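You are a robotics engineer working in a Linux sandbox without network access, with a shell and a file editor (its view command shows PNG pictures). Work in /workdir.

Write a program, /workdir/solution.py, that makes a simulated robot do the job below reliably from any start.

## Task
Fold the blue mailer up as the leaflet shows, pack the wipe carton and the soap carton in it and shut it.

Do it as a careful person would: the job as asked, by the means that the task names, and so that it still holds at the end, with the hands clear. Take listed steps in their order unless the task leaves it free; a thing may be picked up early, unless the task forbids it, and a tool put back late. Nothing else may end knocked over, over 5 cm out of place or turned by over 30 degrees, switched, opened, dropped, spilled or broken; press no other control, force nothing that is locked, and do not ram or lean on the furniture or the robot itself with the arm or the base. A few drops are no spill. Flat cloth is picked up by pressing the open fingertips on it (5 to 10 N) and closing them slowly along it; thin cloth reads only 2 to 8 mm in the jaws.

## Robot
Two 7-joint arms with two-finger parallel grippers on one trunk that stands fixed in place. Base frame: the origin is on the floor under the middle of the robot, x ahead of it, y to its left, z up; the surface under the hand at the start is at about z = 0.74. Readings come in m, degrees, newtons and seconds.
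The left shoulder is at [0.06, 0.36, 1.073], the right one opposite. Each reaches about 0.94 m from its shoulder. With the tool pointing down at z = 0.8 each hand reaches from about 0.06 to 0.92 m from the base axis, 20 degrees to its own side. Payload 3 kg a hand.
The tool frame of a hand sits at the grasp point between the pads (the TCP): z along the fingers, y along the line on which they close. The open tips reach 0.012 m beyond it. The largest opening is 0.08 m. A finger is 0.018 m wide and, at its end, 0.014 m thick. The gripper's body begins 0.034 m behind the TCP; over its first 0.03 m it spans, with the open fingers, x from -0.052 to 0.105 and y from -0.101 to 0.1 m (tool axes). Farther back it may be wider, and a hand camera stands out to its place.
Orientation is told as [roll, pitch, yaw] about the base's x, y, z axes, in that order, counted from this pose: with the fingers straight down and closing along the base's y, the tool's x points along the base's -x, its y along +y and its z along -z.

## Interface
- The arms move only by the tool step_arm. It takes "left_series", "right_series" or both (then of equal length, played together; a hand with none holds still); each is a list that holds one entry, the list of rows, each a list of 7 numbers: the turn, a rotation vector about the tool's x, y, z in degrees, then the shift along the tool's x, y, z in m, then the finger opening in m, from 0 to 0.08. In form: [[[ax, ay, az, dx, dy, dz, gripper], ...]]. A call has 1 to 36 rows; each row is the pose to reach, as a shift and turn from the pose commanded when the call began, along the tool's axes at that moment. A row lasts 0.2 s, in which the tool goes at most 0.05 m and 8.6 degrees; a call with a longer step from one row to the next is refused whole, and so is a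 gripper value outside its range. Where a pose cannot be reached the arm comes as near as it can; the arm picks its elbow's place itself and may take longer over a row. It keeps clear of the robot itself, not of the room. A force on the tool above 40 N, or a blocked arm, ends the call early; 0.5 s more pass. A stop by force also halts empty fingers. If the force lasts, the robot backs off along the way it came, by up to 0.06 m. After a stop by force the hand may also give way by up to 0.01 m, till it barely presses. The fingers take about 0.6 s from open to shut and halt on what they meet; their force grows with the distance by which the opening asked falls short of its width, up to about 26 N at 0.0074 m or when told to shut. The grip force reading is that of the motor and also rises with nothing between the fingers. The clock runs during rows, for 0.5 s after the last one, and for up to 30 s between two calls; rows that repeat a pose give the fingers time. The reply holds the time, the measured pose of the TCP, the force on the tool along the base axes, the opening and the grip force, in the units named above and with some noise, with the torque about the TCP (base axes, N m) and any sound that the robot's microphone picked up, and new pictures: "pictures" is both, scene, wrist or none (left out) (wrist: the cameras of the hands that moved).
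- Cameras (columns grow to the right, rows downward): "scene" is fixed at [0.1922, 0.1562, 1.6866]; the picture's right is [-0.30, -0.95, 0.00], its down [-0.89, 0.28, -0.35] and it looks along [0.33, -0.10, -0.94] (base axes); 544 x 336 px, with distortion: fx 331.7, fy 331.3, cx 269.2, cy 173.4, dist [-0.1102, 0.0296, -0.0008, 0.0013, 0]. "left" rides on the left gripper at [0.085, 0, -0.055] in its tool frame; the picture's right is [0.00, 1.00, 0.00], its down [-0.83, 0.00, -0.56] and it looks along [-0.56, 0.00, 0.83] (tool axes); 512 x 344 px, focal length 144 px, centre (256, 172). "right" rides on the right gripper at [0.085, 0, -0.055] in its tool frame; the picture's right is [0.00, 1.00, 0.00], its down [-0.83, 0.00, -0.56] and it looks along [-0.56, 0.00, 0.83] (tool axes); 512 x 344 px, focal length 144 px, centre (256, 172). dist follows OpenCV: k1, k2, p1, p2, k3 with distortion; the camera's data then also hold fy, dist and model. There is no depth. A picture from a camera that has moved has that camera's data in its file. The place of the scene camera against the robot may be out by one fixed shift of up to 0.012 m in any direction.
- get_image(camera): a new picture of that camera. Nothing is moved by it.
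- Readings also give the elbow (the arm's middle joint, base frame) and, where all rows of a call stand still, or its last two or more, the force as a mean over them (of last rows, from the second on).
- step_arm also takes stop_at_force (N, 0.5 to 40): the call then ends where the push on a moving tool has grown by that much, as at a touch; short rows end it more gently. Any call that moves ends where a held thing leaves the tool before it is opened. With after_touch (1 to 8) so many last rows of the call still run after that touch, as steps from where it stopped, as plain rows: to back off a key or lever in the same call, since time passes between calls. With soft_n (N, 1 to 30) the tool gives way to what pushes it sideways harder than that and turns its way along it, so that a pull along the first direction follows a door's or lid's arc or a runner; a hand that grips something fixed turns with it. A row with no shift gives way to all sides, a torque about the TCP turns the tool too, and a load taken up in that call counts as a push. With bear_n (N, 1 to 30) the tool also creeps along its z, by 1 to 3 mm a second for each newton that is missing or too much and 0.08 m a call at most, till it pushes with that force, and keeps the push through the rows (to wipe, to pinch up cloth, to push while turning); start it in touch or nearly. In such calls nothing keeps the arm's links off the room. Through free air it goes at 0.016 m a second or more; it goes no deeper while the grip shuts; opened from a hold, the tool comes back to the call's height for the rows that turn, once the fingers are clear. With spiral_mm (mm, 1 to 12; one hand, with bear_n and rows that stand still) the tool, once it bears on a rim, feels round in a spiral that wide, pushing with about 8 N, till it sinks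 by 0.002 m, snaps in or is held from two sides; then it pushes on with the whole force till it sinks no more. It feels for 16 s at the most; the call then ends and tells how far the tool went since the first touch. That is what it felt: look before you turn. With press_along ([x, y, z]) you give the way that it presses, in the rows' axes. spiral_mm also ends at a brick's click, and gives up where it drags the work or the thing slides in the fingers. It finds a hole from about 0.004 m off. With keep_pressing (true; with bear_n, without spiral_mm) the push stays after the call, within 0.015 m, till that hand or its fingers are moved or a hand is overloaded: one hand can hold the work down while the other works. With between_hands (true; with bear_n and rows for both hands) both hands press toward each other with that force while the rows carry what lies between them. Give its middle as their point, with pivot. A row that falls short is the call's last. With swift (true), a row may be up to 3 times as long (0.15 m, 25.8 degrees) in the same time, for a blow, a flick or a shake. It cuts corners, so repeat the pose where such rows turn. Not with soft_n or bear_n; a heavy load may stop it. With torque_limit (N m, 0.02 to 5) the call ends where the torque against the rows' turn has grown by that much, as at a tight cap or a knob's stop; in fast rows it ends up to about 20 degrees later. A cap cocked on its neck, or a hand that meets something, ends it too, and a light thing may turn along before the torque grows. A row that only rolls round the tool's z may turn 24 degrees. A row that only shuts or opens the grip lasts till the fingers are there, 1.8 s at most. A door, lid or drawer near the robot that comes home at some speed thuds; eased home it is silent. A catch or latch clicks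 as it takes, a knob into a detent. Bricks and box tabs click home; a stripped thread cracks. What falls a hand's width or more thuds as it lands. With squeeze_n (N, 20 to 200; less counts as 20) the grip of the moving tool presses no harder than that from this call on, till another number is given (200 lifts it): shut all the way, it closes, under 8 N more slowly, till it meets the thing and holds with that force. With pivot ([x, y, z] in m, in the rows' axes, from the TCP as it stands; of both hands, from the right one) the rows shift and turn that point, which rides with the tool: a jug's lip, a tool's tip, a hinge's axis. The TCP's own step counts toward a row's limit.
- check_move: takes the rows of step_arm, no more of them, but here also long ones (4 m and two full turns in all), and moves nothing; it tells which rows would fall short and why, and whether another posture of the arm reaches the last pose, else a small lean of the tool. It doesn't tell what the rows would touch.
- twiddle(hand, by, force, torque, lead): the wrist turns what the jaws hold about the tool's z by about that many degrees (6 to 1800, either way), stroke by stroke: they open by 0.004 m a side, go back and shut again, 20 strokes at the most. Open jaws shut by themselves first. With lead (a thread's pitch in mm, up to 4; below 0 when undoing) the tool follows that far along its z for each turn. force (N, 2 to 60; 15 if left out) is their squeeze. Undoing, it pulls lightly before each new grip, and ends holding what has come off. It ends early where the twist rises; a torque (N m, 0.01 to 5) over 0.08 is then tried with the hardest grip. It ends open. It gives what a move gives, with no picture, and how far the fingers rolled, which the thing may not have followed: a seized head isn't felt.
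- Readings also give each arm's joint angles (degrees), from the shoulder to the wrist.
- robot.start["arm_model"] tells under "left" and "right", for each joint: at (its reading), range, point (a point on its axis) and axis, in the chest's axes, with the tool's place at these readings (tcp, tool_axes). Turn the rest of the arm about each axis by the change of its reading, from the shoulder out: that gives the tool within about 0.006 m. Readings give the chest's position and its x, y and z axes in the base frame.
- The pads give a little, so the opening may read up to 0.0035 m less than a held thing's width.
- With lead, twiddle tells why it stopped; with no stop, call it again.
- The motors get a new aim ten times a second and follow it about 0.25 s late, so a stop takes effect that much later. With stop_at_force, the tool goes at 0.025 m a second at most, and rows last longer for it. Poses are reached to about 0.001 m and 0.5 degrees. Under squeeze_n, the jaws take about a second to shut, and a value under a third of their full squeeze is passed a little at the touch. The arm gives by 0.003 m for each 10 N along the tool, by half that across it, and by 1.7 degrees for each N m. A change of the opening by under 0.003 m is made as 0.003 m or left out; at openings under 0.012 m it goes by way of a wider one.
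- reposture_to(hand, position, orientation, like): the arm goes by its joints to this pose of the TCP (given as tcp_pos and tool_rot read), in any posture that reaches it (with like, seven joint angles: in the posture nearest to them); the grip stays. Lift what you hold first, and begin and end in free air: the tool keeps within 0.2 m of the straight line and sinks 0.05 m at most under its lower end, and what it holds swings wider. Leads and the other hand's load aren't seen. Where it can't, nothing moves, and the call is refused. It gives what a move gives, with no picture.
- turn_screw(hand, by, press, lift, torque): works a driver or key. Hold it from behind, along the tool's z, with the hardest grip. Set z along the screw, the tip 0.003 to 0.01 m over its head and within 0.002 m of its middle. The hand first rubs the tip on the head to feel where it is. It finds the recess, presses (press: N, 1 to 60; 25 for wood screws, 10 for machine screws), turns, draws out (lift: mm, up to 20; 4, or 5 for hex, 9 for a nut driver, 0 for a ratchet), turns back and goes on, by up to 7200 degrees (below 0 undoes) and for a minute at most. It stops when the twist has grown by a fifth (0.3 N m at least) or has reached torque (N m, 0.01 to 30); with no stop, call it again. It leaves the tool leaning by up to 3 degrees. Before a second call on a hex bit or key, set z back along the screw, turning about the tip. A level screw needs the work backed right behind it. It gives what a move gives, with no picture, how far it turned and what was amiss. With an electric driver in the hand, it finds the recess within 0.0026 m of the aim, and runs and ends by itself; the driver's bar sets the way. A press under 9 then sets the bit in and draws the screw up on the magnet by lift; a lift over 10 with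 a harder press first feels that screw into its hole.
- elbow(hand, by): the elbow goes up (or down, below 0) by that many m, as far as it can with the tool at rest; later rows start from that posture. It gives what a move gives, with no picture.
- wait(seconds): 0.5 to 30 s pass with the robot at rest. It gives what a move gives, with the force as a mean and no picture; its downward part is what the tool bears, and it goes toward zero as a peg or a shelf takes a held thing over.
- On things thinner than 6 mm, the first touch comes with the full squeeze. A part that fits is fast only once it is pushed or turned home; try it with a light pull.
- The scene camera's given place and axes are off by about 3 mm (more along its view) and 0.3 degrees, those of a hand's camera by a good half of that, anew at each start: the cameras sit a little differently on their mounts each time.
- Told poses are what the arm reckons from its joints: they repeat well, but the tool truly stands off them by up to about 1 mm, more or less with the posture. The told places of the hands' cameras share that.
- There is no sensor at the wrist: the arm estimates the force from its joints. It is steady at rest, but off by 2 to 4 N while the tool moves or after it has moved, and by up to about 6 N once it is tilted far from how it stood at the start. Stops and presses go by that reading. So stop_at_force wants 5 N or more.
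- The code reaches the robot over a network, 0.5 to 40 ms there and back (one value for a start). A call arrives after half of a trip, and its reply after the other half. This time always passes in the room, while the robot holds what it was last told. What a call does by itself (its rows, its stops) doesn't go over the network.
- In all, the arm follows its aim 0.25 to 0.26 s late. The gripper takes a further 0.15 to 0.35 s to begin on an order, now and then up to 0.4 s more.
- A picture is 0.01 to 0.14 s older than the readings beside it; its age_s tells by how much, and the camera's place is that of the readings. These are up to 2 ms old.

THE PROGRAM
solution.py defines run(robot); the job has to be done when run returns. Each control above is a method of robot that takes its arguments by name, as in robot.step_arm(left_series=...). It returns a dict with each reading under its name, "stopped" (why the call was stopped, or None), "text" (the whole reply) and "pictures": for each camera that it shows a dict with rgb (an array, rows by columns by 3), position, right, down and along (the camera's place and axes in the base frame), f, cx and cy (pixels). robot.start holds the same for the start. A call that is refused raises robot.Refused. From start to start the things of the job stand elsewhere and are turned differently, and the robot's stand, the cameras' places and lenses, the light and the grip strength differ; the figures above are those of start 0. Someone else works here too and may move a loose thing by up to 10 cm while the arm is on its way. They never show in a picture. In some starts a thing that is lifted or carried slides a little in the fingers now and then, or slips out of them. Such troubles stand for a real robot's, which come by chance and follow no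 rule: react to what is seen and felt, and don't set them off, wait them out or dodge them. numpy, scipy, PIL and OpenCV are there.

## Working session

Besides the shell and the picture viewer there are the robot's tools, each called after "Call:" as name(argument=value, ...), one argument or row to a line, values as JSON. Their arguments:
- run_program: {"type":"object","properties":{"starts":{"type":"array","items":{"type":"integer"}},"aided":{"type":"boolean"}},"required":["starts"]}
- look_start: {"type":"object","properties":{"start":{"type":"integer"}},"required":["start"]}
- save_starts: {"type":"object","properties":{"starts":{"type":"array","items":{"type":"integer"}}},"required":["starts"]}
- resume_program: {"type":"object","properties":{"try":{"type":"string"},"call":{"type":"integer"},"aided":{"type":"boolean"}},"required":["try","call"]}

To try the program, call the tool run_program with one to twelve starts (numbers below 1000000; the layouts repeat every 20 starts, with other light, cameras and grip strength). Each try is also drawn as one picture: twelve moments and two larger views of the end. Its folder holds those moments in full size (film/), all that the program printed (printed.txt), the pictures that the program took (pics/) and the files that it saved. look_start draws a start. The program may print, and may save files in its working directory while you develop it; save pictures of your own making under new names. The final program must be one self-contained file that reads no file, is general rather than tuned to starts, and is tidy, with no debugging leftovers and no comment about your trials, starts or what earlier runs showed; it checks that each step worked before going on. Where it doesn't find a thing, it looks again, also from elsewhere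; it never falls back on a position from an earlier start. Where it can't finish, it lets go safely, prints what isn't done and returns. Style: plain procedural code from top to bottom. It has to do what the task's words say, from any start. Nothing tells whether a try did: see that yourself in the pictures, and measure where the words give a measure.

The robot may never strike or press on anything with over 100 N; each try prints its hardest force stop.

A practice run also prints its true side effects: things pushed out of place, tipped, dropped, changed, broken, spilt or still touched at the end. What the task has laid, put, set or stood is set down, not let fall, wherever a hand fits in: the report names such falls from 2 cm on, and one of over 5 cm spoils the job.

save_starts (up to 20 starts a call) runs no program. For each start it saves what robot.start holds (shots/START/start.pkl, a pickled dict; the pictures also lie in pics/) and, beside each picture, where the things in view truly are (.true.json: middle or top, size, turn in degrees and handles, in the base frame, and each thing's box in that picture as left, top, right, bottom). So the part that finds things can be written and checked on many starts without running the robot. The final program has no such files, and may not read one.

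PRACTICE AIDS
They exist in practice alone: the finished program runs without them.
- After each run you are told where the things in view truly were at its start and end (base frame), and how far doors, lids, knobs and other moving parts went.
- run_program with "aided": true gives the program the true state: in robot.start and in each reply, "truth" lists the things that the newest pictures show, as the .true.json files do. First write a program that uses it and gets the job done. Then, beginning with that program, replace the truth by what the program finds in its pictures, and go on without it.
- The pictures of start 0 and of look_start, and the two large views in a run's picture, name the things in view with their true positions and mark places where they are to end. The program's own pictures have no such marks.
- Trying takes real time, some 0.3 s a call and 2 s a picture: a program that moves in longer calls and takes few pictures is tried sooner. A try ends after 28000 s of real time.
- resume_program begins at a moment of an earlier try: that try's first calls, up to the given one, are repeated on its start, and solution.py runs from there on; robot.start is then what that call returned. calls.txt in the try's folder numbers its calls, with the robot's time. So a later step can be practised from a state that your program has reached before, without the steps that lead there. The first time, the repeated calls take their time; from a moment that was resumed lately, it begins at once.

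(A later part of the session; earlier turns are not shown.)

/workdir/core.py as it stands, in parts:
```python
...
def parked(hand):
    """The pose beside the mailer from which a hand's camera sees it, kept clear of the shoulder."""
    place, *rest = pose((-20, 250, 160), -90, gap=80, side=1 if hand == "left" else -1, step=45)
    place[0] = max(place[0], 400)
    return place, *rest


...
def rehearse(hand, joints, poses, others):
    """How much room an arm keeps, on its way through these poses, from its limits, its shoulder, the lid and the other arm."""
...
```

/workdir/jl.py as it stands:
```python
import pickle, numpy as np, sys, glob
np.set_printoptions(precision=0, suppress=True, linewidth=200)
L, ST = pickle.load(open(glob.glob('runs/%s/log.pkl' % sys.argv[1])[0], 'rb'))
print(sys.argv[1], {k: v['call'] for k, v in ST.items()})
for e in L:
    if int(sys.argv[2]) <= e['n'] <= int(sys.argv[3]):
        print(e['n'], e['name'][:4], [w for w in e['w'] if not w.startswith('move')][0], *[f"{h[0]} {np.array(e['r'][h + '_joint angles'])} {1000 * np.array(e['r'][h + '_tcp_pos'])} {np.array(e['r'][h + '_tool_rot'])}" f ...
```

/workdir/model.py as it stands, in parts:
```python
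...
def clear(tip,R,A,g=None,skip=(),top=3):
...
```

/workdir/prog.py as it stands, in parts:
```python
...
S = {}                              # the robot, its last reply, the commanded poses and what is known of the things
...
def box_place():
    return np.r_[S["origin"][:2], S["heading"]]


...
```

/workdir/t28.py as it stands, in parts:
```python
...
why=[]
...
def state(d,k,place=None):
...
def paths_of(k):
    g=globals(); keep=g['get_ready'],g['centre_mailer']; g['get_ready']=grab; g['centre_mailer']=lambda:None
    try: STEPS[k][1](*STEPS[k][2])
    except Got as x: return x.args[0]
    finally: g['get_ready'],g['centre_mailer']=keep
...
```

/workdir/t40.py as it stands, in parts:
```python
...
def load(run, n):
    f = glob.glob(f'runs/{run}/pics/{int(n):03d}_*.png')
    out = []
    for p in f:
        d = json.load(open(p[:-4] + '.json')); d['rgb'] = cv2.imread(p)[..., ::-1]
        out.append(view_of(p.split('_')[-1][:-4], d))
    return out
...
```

```bash
cd /workdir && python3 - <<'EOF'
import pickle, numpy as np, glob
np.set_printoptions(precision=0, suppress=True, linewidth=200)
L, ST = pickle.load(open('runs/082_start414/log.pkl', 'rb'))
for e in L:
    if e['n'] == 46: print([l for l in e['r']['text'].splitlines() if not l.startswith(('t:', 'left_', 'right_', 'chest', 'truth'))], e['r']['stopped'], len(e['k']['left_series'][0]))
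n = 0
for d in sorted(glob.glob('runs/0[5-8]*/log.pkl')):
    try: L, ST = pickle.load(open(d, 'rb'))
    except Exception: continue
    for e in L:
        if 'out of reach' in e['r']['text']: print(d[5:17], e['n'], [w for w in e['w'] if not w.startswith('move')][0], list(e['k'])[:2], [l[:250] for l in e['r']['text'].splitlines() if 'out of reach' in l])
    off = [(e['n'], h) for p, e in zip(L, L[1:]) for h in ('left', 'right') if np.linalg.norm(e['c'][h][0] - 1000 * np.array(p['r'][h + '_tcp_pos'])) > 18]
    if off: print('OFF', d[5:17], off[:3], len(off))
EOF
python3 jl.py 082_start414 47 60
cat > t45.py <<'EOF'
from t28 import *
keep = choose_postures
def choose_postures(P):
    r, post = keep(P); o = np.zeros((0, 3)); t = []
    for h in P:
        why.clear(); rest = parked(h)
        x, o = rehearse(h, post.get(h, np.array(S['last'][h + '_joint angles'])), [rest] + P[h] + [rest], o); k = int(np.argmin([w[0] for w in why])); m = why[k]; t.append('%s %.0f%s @%d/%d %s from %s' % (h[0], m[0], m[1], k, len(why), m[2], post.get(h, '')))
    print('%.1f' % r, *t); return r, post
import t28; t28.choose_postures = choose_postures
for d in sys.argv[1:]: state('runs/' + d, 0); print(box_place()); paths_of(0)
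EOF
python3 t45.py 082_start412 077_start320 077_start326
```

```text
['left hand out of reach, approached as far as the arm can: row 4 (row 4: the arm would meet the other arm; short by 0.013 m and 0.0 degrees)', "left joints allow a turn about the tool's z of: [0.0, 0.0]", "right joints allow a turn about the tool's z of: [0.0, -180.0]"] None 9
054_start100 16 raise_flap:567 ['left_series'] ['left hand out of reach, approached as far as the arm can: row 14 (row 14: joint 3, 7 at its end (1 is at the shoulder); short by 0.011 m and 0.0 degrees)']
054_start100 17 feel_height:513 ['left_series'] ['left hand out of reach, approached as far as the arm can: row 10 (row 10: joint 3, 7 at its end (1 is at the shoulder); short by 0.003 m and 1.0 degrees)']
054_start100 18 feel_height:513 ['left_series'] ['left hand out of reach, approached as far as the arm can: row 1 (row 1: joint 3, 7 at its end (1 is at the shoulder); short by 0.018 m and 1.0 degrees)']
054_start100 37 raise_flap:567 ['left_series'] ['left hand out of reach, approached as far as the arm can: row 14 (row 14: joint 3, 7 at its end (1 is at the shoulder); short by 0.011 m and 0.0 degrees)']
054_start100 38 feel_height:513 ['left_series'] ['left hand out of reach, approached as far as the arm can: row 10 (row 10: joint 3, 7 at its end (1 is at the shoulder); short by 0.003 m and 1.0 degrees)']
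054_start100 39 feel_height:513 ['left_series'] ['left hand out of reach, approached as far as the arm can: row 1 (row 1: joint 3, 7 at its end (1 is at the shoulder); short by 0.017 m and 1.0 degrees)']
054_start100 58 raise_flap:567 ['left_series'] ['left hand out of reach, approached as far as the arm can: row 14 (row 14: joint 3, 7 at its end (1 is at the shoulder); short by 0.01 m and 0.0 degrees)']
054_start100 59 feel_height:513 ['left_series'] ['left hand out of reach, approached as far as the arm can: row 10 (row 10: joint 3, 7 at its end (1 is at the shoulder); short by 0.003 m and 1.0 degrees)']
054_start100 60 feel_height:513 ['left_series'] ['left hand out of reach, approached as far as the arm can: row 1 (row 1: joint 3, 7 at its end (1 is at the shoulder); short by 0.019 m and 1.0 degrees)']
054_start100 79 raise_flap:567 ['left_series'] ['left hand out of reach, approached as far as the arm can: row 13 (row 13: joint 4 at its end (1 is at the shoulder); short by 0.014 m and 0.0 degrees)']
054_start100 80 feel_height:513 ['left_series'] ["left hand out of reach, approached as far as the arm can: row 6 (row 6: the arm would meet the robot's body; short by 0.003 m and 0.0 degrees)"]
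054_start100 81 feel_height:513 ['left_series'] ['left hand out of reach, approached as far as the arm can: row 1 (row 1: joint 4 at its end (1 is at the shoulder); short by 0.022 m and 0.0 degrees)']
054_start100 82 feel_height:513 ['left_series'] ['left hand out of reach, approached as far as the arm can: row 1 (row 1: joint 4 at its end (1 is at the shoulder); short by 0.044 m and 0.0 degrees)']
054_start146 16 raise_flap:567 ['left_series'] ['left hand out of reach, approached as far as the arm can: row 13 (row 13: joint 4 at its end (1 is at the shoulder); short by 0.015 m and 0.0 degrees)']
054_start146 18 feel_height:513 ['left_series'] ['left hand out of reach, approached as far as the arm can: row 18 (row 18: joint 3, 7 at its end (1 is at the shoulder); short by 0.003 m and 1.0 degrees)']
054_start146 19 feel_height:513 ['left_series'] ['left hand out of reach, approached as far as the arm can: row 1 (row 1: joint 3, 7 at its end (1 is at the shoulder); short by 0.013 m and 0.0 degrees)']
054_start146 38 raise_flap:567 ['left_series'] ["left hand out of reach, approached as far as the arm can: row 13 (row 13: the arm would meet the robot's body; short by 0.014 m and 0.0 degrees)"]
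058_start218 29 raise_flap:587 ['right_series'] ['right hand out of reach, approached as far as the arm can: row 7 (row 7: the arm would meet the other arm; short by 0.01 m and 2.0 degrees)']
058_start218 30 feel_height:531 ['right_series'] ['right hand out of reach, approached as far as the arm can: row 7 (row 7: the arm would meet the other arm; short by 0.003 m and 0.0 degrees)']
058_start218 31 feel_height:531 ['right_series'] ['right hand out of reach, approached as far as the arm can: row 1 (row 1: the arm would meet the other arm; short by 0.021 m and 3.0 degrees)']
058_start218 32 feel_height:531 ['right_series'] ['right hand out of reach, approached as far as the arm can: row 1 (row 1: the arm would meet the other arm; short by 0.043 m and 7.0 degrees)']
058_start218 424 get_ready:277 ['right_series'] ['right hand out of reach, approached as far as the arm can: row 7 (row 7: the arm would meet the other arm; short by 0.039 m and 5.0 degrees)']
058_start218 436 pack:893 ['left_series'] ['left hand out of reach, approached as far as the arm can: row 9 (row 9: the arm would meet the other arm; short by 0.019 m and 1.0 degrees)']
058_start218 437 pack:895 ['left_series'] ['left hand out of reach, approached as far as the arm can: row 2 (row 2: the arm would meet the other arm; short by 0.014 m and 0.0 degrees)']
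058_start218 439 pack:895 ['left_series'] ['left hand out of reach, approached as far as the arm can: row 1 (row 1: the arm would meet the other arm; short by 0.028 m and 0.0 degrees)']
058_start218 441 pack:895 ['left_series'] ['left hand out of reach, approached as far as the arm can: row 1 (row 1: the arm would meet the other arm; short by 0.027 m and 0.0 degrees)']
058_start218 443 pack:900 ['left_series'] ['left hand out of reach, approached as far as the arm can: row 1 (row 1: the arm would meet the other arm; short by 0.019 m and 0.0 degrees)']
058_start218 444 carry:888 ['left_series'] ['left hand out of reach, approached as far as the arm can: row 1 (row 1: the arm would meet the other arm; short by 0.019 m and 0.0 degrees)']
058_start218 446 get_clear:206 ['left_series'] ['left hand out of reach, approached as far as the arm can: row 1 (row 1: the arm would meet the other arm; short by 0.015 m and 0.0 degrees)']
058_start218 447 get_clear:206 ['right_series'] ['right hand out of reach, approached as far as the arm can: row 1 (row 1: the arm would meet the other arm; short by 0.024 m and 0.0 degrees)']
065_start272 268 park:200 ['left_series', 'right_series'] ['right hand out of reach, approached as far as the arm can: row 7 (row 7: the arm is stretched; short by 0.022 m and 1.0 degrees)']
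065_start272 272 get_clear:208 ['right_series'] ['right hand out of reach, approached as far as the arm can: row 1 (row 1: the arm is stretched; short by 0.009 m and 0.0 degrees)']
065_start272 273 park:200 ['left_series', 'right_series'] ['right hand out of reach, approached as far as the arm can: row 1 (row 1: the arm is stretched; short by 0.033 m and 1.0 degrees)']
065_start272 277 park:200 ['left_series', 'right_series'] ['right hand out of reach, approached as far as the arm can: row 1 (row 1: the arm is stretched; short by 0.029 m and 1.0 degrees)']
065_start272 281 park:200 ['left_series', 'right_series'] ['right hand out of reach, approached as far as the arm can: row 1 (row 1: the arm is stretched; short by 0.037 m and 4.0 degrees)']
065_start272 282 park:200 ['left_series', 'right_series'] ['right hand out of reach, approached as far as the arm can: row 1 (row 1: the arm is stretched; short by 0.038 m and 4.0 degrees)']
065_start272 286 park:200 ['left_series', 'right_series'] ['right hand out of reach, approached as far as the arm can: row 1 (row 1: the arm is stretched; short by 0.037 m and 4.0 degrees)']
OFF 065_start272 [(269, 'left'), (270, 'left'), (271, 'left')] 10
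074_start309 291 bend_tuck:1012 ['left_series', 'right_series'] ['left hand out of reach, approached as far as the arm can: row 15 (row 15: the arm would meet the other arm; short by 0.0 m and 10.0 degrees)']
074_start309 294 get_clear:213 ['left_series'] ['left hand out of reach, approached as far as the arm can: row 2 (row 2: the arm would meet the other arm; short by 0.023 m and 0.0 degrees)']
074_start309 295 get_clear:213 ['right_series'] ['right hand out of reach, approached as far as the arm can: row 1 (row 1: the arm would meet the other arm; short by 0.025 m and 0.0 degrees)']
074_start309 304 park:205 ['left_series', 'right_series'] ['right hand out of reach, approached as far as the arm can: row 9 (row 9: the arm is stretched; short by 0.005 m and 1.0 degrees)']
074_start309 310 slide_mailer:661 ['left_series'] ['left hand out of reach, approached as far as the arm can: row 4 (row 4: the arm would meet the other arm; short by 0.007 m and 0.0 degrees)']
074_start309 312 get_clear:213 ['left_series'] ['left hand out of reach, approached as far as the arm can: row 1 (row 1: the arm would meet the other arm; short by 0.02 m and 0.0 degrees)']
074_start309 313 get_clear:213 ['right_series'] ['right hand out of reach, approached as far as the arm can: row 1 (row 1: the arm would meet the other arm; short by 0.025 m and 0.0 degrees)']
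074_start309 314 park:205 ['left_series', 'right_series'] ['right hand out of reach, approached as far as the arm can: row 1 (row 1: the arm is stretched; short by 0.039 m and 4.0 degrees)']
074_start309 318 park:205 ['left_series', 'right_series'] ['right hand out of reach, approached as far as the arm can: row 1 (row 1: the arm is stretched; short by 0.038 m and 8.0 degrees)']
074_start309 321 get_ready:284 ['left_series'] ['left hand out of reach, approached as far as the arm can: row 4 (row 4: the arm would meet the other arm; short by 0.039 m and 0.0 degrees)']
074_start309 323 get_clear:213 ['left_series'] ['left hand out of reach, approached as far as the arm can: row 1 (row 1: the arm would meet the other arm; short by 0.023 m and 0.0 degrees)']
074_start309 324 get_clear:213 ['right_series'] ['right hand out of reach, approached as far as the arm can: row 1 (row 1: the arm would meet the other arm; short by 0.017 m and 0.0 degrees)']
074_start309 325 park:205 ['left_series', 'right_series'] ['left hand out of reach, approached as far as the arm can: row 1 (row 1: the arm would meet the other arm; short by 0.01 m and 1.0 degrees)', 'right hand out of reach, approached as far as the arm can: row 1 (row 1: the arm is stretched; short by 0.036 m and 4.0 degrees)']
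074_start309 329 park:205 ['left_series', 'right_series'] ['right hand out of reach, approached as far as the arm can: row 1 (row 1: the arm is stretched; short by 0.038 m and 8.0 degrees)']
074_start309 332 slide_mailer:661 ['left_series'] ['left hand out of reach, approached as far as the arm can: row 2 (row 2: the arm would meet the other arm; short by 0.008 m and 1.0 degrees)']
074_start309 334 get_clear:213 ['left_series'] ['left hand out of reach, approached as far as the arm can: row 2 (row 2: the arm would meet the other arm; short by 0.026 m and 0.0 degrees)']
074_start309 335 get_clear:213 ['right_series'] ['right hand out of reach, approached as far as the arm can: row 1 (row 1: the arm would meet the other arm; short by 0.02 m and 0.0 degrees)']
074_start309 336 park:205 ['left_series', 'right_series'] ['right hand out of reach, approached as far as the arm can: row 1 (row 1: the arm is stretched; short by 0.035 m and 4.0 degrees)']
074_start309 340 park:205 ['left_series', 'right_series'] ['right hand out of reach, approached as far as the arm can: row 1 (row 1: the arm is stretched; short by 0.026 m and 5.0 degrees)']
074_start309 343 get_ready:284 ['left_series'] ['left hand out of reach, approached as far as the arm can: row 2 (row 2: the arm would meet the other arm; short by 0.03 m and 0.0 degrees)']
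074_start309 345 get_clear:213 ['left_series'] ['left hand out of reach, approached as far as the arm can: row 1 (row 1: the arm would meet the other arm; short by 0.024 m and 0.0 degrees)']
074_start309 346 get_clear:213 ['right_series'] ['right hand out of reach, approached as far as the arm can: row 1 (row 1: the arm would meet the other arm; short by 0.009 m and 0.0 degrees)']
074_start309 347 park:205 ['left_series', 'right_series'] ['right hand out of reach, approached as far as the arm can: row 1 (row 1: the arm is stretched; short by 0.032 m and 4.0 degrees)']
074_start309 351 park:205 ['left_series', 'right_series'] ['right hand out of reach, approached as far as the arm can: row 1 (row 1: the arm is stretched; short by 0.029 m and 5.0 degrees)']
OFF 074_start309 [(307, 'left'), (308, 'left'), (318, 'left')] 9
OFF 076_start309 [(382, 'left'), (384, 'left'), (386, 'left')] 25
OFF 081_start411 [(355, 'left'), (356, 'left')] 2
OFF 081_start418 [(529, 'left'), (530, 'left')] 2
082_start414 46 let_go:624 ['left_series', 'right_series'] ['left hand out of reach, approached as far as the arm can: row 4 (row 4: the arm would meet the other arm; short by 0.013 m and 0.0 degrees)']
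OFF 082_start414 [(47, 'right'), (51, 'right'), (52, 'right')] 3
082_start414 {0: 4, 1: 34, 2: 50, 3: 78, 4: 106, 5: 132, 6: 150, 7: 377, 8: 419, 9: 444, 10: 513, 11: 553, 12: 567, 13: 581}
47 step park:205 l [-79.  35.  90. 143. -50.  49. -42.] [500. 260. 913.] [  0.   0. -90.] r [ 18.  17.  -3. 145.   4.  18. -78.] [ 500. -240.  804.] [ 0. -0. 90.]
51 step get_ready:299 r [ 17. -20.  -9. 132.  -3.  68. -79.] [ 500. -301. 1123.] [-0. -0. 90.]
52 repo get_ready:303 r [  5. -21.   2. 117.   1.  84. -82.] [ 501. -300. 1232.] [-0.  0. 90.]
53 step get_ready:307 r [  8.   0.   7. 145.  -0.  35. -74.] [ 499. -240.  913.] [ 0.  0. 90.]
54 step press_down:614 l [-10.  32.  49. 124. -44.  39.  69.] [496.  10. 852.] [ 0. -3. -0.]
57 step press_down:616 l [ -2.  44.  37. 120. -56.  32.  77.] [496.  10. 758.] [ 0. -3. -0.]
58 step feel_height:598 l [ -1.  44.  37. 120. -56.  32.  77.] [496.  10. 756.] [ 0. -3. -0.]
59 step press_down:618 l [ -1.  44.  37. 120. -56.  32.  77.] [496.  10. 756.] [ 0. -3. -0.]
[440. 169. -38.]
-3.2 l -6s @9/23 [-104.   24.   99.  168.  -58.   28. -167.] from [-105.   25.  112.  101.  -23.   89. -119.] r 20a @6/15 [ 19.  52.  35.  88.  -8.  50. -94.] from 
-14.7 r 22o @13/24 [ 36.  66.  44.  77. -60.  60. -49.] from [-75.  36. 132. 115. -26.  90.  11.] l -17a @10/18 [ -45.   80.   73.  117.  -77.   88. -150.] from [ -84.   55.  116.   98.  -50.  106. -100.]
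-6.6 l -96 @12/23 [ 36.  23. -34. 168. -43. -22.  11.] from [  97.   18. -116.  102.   16.   86. -149.] r 21a @9/18 [ 11.  57.  45.  87. -20.  52. -87.] from [ 12. -23.  22. 117.   8.  85. -20.]
-9.4 r 8L @10/21 [ 65.  57.   3.  75. -13.  53. 115.] from  l -12a @10/18 [ -47.   86.   76.  117.  -82.   94. -149.] from [-80.  62. 119.  97. -56. 111. -97.]
[433. 154. -25.]
-20.3 l -22s @16/23 [-106.   15.  102.  171.  -87.   17. -124.] from [-114.   38.  125.  111.  -31.   93.  -99.] r 23a @7/15 [  27.   58.   25.   82.   -3.   51. -111.] from 
0.7 r 19o @10/21 [ 55.  48.  14.  96. -32.  38. -68.] from  l -3a @10/18 [ -44.   71.   68.  120.  -68.   77. -140.] from [-103.   49.  123.  110.  -40.  100.  -91.]
6.2 l 3L @17/23 [ 150.   25. -122.  172.   51.   27.  -59.] from [ 112.   26. -135.  112.   18.   87. -141.] r 11e @10/18 [  3.  82.  64.  79. -53.  64. -88.] from [-75.  46. 133. 119. -32.  96.   0.]
4.5 r 16o @10/21 [ 65.  48.   3.  93. -16.  43. 107.] from  l 1a @10/18 [ -44.   71.   68.  120.  -68.   77. -140.] from [-103.   49.  123.  110.  -40.  100.  -91.]
[432. 149. -29.]
-9.0 l -11s @9/23 [  64.  -15.  -57.  173.  -41.   20. -162.] from [ 115.   22. -134.  110.   15.   86. -141.] r 22a @6/15 [  22.   49.   30.   89.   -3.   53. -105.] from 
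-4.6 r 19o @10/21 [ 53.  49.  16.  94. -33.  40. -64.] from  l -8a @10/18 [ -42.   72.   68.  119.  -69.   79. -143.] from [-98.  49. 120. 107. -41. 100. -95.]
11.2 l 8L @16/23 [141.  14. -98. 170.  86.  18. -70.] from [ 103.   28. -126.  109.   22.   88. -147.] r 11a @10/18 [  1.  81.  64.  83. -54.  61. -83.] from [-74.  46. 133. 119. -32.  95.   5.]
-1.1 r 16o @10/21 [ 64.  49.   4.  90. -17.  45. 111.] from  l -4a @10/18 [ -42.   72.   68.  119.  -69.   79. -143.] from [-98.  49. 120. 107. -41. 100. -95.]
```

```bash
cd /workdir && cat b.sh && wc -l head.py card.py core.py vision.py steps.py main.py dev.py && cat core.py
```

```text
#!/bin/bash
# usage: b.sh [until] [run step]
cd /workdir && cat head.py card.py core.py vision.py steps.py main.py > prog.py && cat prog.py dev.py > solution.py
echo "UNTIL = ${1:-99}" >> solution.py
[ -n "$2" ] && python3 -c "
import pickle,glob,sys
d=glob.glob('runs/$2*')[0]; s=pickle.load(open(d+'/log.pkl','rb'))[1][$3]; print('RESUME =',s); print(d,'call',s['call'],file=sys.stderr)" >> solution.py
python3 -m py_compile solution.py
   39 head.py
   45 card.py
  223 core.py
  253 vision.py
  518 steps.py
   73 main.py
   67 dev.py
 1218 total


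# ---------------------------------------------------------------- moving

def hands_of(side):
    """The hand that works on this side of the mailer, and the one that holds the mailer meanwhile."""
    return HANDS if side > 0 else HANDS[::-1]


def measured(hand):
    """The TCP and the tool's axes as last read."""
    return 1000 * np.array(S["last"][hand + "_tcp_pos"]), turn("xyz", S["last"][hand + "_tool_rot"]) @ DOWN


def opening(hand):
    return 1000 * S["last"][hand + "_width"]


def pose(point, heading=0, lean=0, roll=0, gap=0, at=(0, 0, 0), side=1, step=40):
    """TCP, tool axes, opening and way per row that put the point `at` of the fingertips on `point` of the mailer's frame.

    At heading 0 the hand's camera is on the robot's side; lean tilts the hand toward its camera."""
    axes = S["axes"] @ turn("ZYX", [side * heading, -lean, side * roll]) @ DOWN
    place = S["origin"] + S["axes"] @ (np.array(point, float) * [1, side, 1])
    return place - axes @ [at[0], side * at[1], TIP - at[2]], axes, gap, step


def route(points, side, gap=0, step=8):
    """Poses from rows of u, v, z, heading, lean and roll."""
    return [pose(p[:3], *p[3:], gap=gap, side=side, step=step) for p in points]


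def between(keys, most=4):
    """These rows of numbers, filled in so that none changes by more than `most` from one row to the next."""
    return [keys[0]] + [key for start, end in zip(keys, keys[1:])
                        for key in np.linspace(start, end, int(np.abs(np.subtract(start, end)).max() / most) + 2)[1:]]


def dwell(poses, seconds):
    return poses + poses[-1:] * int(5 * seconds)


def above(where, way=80):
    return where[0] + [0, 0, way], where[1], where[2], 40


def back_off(hand, way=80):
    """The pose reached by drawing the hand straight back from where it is."""
    place, axes, gap = S[hand]
    return place - way * axes[:, 2], axes, gap, 25


def pushing(hand, where, force):
    """The pose `where`, aimed so far beyond a touch that the arm's give makes this force (in the mailer's axes)."""
    outward = (where[0] - SHOULDERS[hand]) * [1, 1, 0]
    outward /= np.linalg.norm(outward)
    force = S["axes"] @ force
    give = force * [0.43, 0.43, 0.38] + 0.13 * (outward * force[2] + np.array([0, 0, outward @ force]))
    return (where[0] + give, *where[1:])


def attitude(hand, axes):
    """Heading, pitch and roll of a tool, with the heading inside the range of that hand's wrist."""
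    angles = Rot.from_matrix(axes @ DOWN).as_euler("ZYX", degrees=True)
    middle = -60 if hand == "left" else 60
    angles[0] = (angles[0] - middle + 180) % 360 + middle - 180
    return angles


def rows_through(hand, poses, start, most=8.3):
    place, angles = start[0], attitude(hand, start[1])
    rows = []
    for goal, axes, gap, step in poses:
        change = attitude(hand, axes) - angles
        samples = Rot.from_euler("ZYX", angles + np.linspace(0, 1, 21)[:, None] * change, degrees=True)
        swing = 20 * np.degrees((samples[:-1].inv() * samples[1:]).magnitude().max())
        count = int(np.ceil(max(1, np.linalg.norm(goal - place) / step - 1e-6, swing / most)))
        for part in np.arange(1, count + 1) / count:
            rows.append((place + (goal - place) * part, turn("ZYX", angles + change * part) @ DOWN, gap))
        place, angles = goal, angles + change
    return rows


def series(hand, rows):
    place, axes = S[hand][:2]
    return [[np.r_[Rot.from_matrix(axes.T @ a).as_rotvec(degrees=True), axes.T @ (p - place) / 1000, gap / 1000].tolist()
             for p, a, gap in rows]]


def move(paths, jolts=3, slack=20, **options):
    """Take each hand through its poses. After a jolt go on gently; a lasting stop or a pose out of reach is trouble."""
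    rows = {hand: rows_through(hand, paths.get(hand, []), S[hand]) or [S[hand]] for hand in HANDS}
    count = max(map(len, rows.values()))
    rows = {hand: r + r[-1:] * (count - len(r)) for hand, r in rows.items()}
    for first in range(0, count, 36):
        orders = {hand + "_series": series(hand, rows[hand][first:first + 36]) for hand in paths}
        reply = S["last"] = S["robot"].step_arm(**orders, **options)
        S["clicks"] += (reply.get("heard") or "").count("click")
        stop = re.search(r"row (\d+)", reply["stopped"] or "")
        reached = min(first + (int(stop[1]) if stop else 36), count) - 1
        for hand in HANDS:
            S[hand] = rows[hand][reached]
            if reply["stopped"] or hand + " hand out of reach" in reply["text"]:
                S[hand] = (*measured(hand), S[hand][2])
        if reply["stopped"]:
            expect(jolts and not re.search("blocked|other arm", reply["stopped"]), reply["stopped"])
            move({hand: [(*rows[hand][reached], 2)] + [(*row, 15) for row in rows[hand][reached:]] for hand in HANDS}, jolts - 1)
            return
        for hand in HANDS:
            expect(np.linalg.norm(S[hand][0] - rows[hand][reached][0]) < slack, f"the {hand} arm does not get there")


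def parked(hand):
    """The pose beside the mailer from which a hand's camera sees it, kept clear of the shoulder."""
    place, *rest = pose((-20, 250, 160), -90, gap=80, side=1 if hand == "left" else -1, step=45)
    place[0] = max(place[0], 400)
    return place, *rest


def park(height=0):
    move({hand: [above(parked(hand), height)] for hand in HANDS}, slack=np.inf)


def get_clear():
    """Let go of whatever the hands hold and take them up and away from the mailer."""
    move({hand: [(*measured(hand), min(opening(hand) + 20, 80), 2)] for hand in HANDS})
    for hand in HANDS:
        back = back_off(hand, 50)
        move({hand: [back, above(back, max(S["table"] + 290 - back[0][2], 0)), above(parked(hand), 120)]}, slack=np.inf)


# ---------------------------------------------------------------- postures of the arms

def arm(hand, joints):
    """For these joint angles: the TCP, the tool's axes, the Jacobian, and points in elbow, forearm and wrist."""
    model = S["robot"].start["arm_model"][hand]
    axes, shift = np.array(S["last"]["chest axes"]).T, np.array(S["last"]["chest position"])
    points, ways = [], []
    for point, way, change in zip(np.array(model["point"]), np.array(model["axis"]), np.radians(joints - model["at"])):
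        points.append(axes @ point + shift)
        ways.append(axes @ way)
        spin = cv2.Rodrigues(way * change)[0]
        axes, shift = axes @ spin, shift + axes @ (point - spin @ point)
    tcp = axes @ model["tcp"] + shift
    jacobian = np.hstack([np.cross(ways, tcp - points), ways]).T
    bulk = [points[3], (points[3] + points[5]) / 2, points[5], points[5] + ways[5] * (-0.08 if hand == "left" else 0.08), points[6]]
    return 1000 * tcp, axes @ np.array(model["tool_axes"]).T, jacobian, 1000 * np.array(bulk)


def follow(hand, joints, place, axes, rounds=2):
    """The joint angles that the arm takes on as its tool goes to a pose nearby."""
    for _ in range(rounds):
        tcp, tool, jacobian, _ = arm(hand, joints)
        error = np.r_[(place - tcp) / 1000, cv2.Rodrigues(axes @ tool.T)[0].ravel()]
        change = np.degrees(jacobian.T @ np.linalg.solve(jacobian @ jacobian.T + 1e-5 * np.eye(6), error))
        joints = joints + change / max(1, np.abs(change).max() / 30)
    return joints


def rehearse(hand, joints, poses, others):
    """How much room an arm keeps, on its way through these poses, from its limits, its shoulder, the lid and the other arm."""
    low, high = np.array(S["robot"].start["arm_model"][hand]["range"]).T
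    rooms, trail = [], []
    lid_axes, lid_shift = panel_frames(S["angles"])["lid"]
    for place, axes, _ in rows_through(hand, [(*p[:3], 90) for p in poses], arm(hand, joints)[:2], 16):
        joints = follow(hand, joints, place, axes)
        bulk = arm(hand, joints)[3]
        lid = np.abs(((bulk[:4] - S["origin"]) @ S["axes"] - lid_shift) @ lid_axes - [200, 0, 10]) - [105, 125, 20]
        rooms.append(min(2 * np.min([joints - low, high - joints]), joints[3] - 30, joints[5] + 13,
                         (bulk[0, 1] if hand == "left" else -bulk[0, 1]) / 6, (bulk[0, 2] - 1050) / 3,
                         np.linalg.norm((bulk[2:4] - SHOULDERS[hand]) * [1, 1, 0.8], axis=1).min() / 2 - 100,
                         np.linalg.norm(np.maximum(lid, 0), axis=1).min() - 55,
                         np.linalg.norm(bulk[:4, None] - others, axis=2).min(initial=999) / 2 - 60))
        trail.append(bulk)
    return min(rooms) + 0.1 * np.mean(rooms), np.vstack(trail)


def aloft(hand):
    """The pose, well clear of the lid, at which an arm changes its posture."""
    place, *rest = parked(hand)
    return place + [0, 60 if hand == "left" else -60, 320], *rest


def posture(hand, swing):
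    """The joint angles of an arm that is aloft with its elbow swung round by this angle."""
    joints = np.array([-70 * np.sign(swing), abs(swing), 90 * np.sign(swing), 140, -swing, 50, swing - 75.0])
    for where in (above(parked(hand), 150), aloft(hand)):
        joints = follow(hand, joints, *where[:2], 8)
    return joints


def choose_postures(paths):
    """The room that the parked arms can keep on these paths, and the joint angles that each has to take on first."""
    others, rooms, postures = np.zeros((0, 3)), [], {}
    for hand, poses in paths.items():
        rest = parked(hand)
        room, trail = rehearse(hand, np.array(S["last"][hand + "_joint angles"]), poses + [rest], others)
        for swing in range(-45, 76, 15) if room < 22 else ():
            joints = posture(hand, swing)
            result = rehearse(hand, joints, [rest] + poses + [rest], others)
            if result[0] > room + 2:
                postures[hand], (room, trail) = joints, result
        rooms.append(room)
        others = trail
    return min(rooms), postures


def get_ready(paths):
    """Where the way through these poses needs it, swing an arm's elbow round, high above the table.

    It goes in short hops, since on a long one the arm picks a way of its own, which may lead through the lid."""
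    room, postures = choose_postures(paths)
    expect(room > -30, "the arms have no room for it")
    for hand, goal in postures.items():
        move({hand: [aloft(hand)]})
        start = np.array(S["last"][hand + "_joint angles"])
        for joints in between([start, posture(hand, 0), goal] if abs(goal - start).max() > 190 else [start, goal], 50)[1:]:
            place, axes = arm(hand, joints)[:2]
            reply = S["last"] = S["robot"].reposture_to(hand=hand, position=(place / 1000).tolist(), like=joints.tolist(),
                                                        orientation=Rot.from_matrix(axes @ DOWN).as_euler("xyz", degrees=True).tolist())
            S[hand] = (*(measured(hand) if reply["stopped"] else (place, axes)), S[hand][2])
            expect(not reply["stopped"], reply["stopped"])
        move({hand: [parked(hand)]})
```

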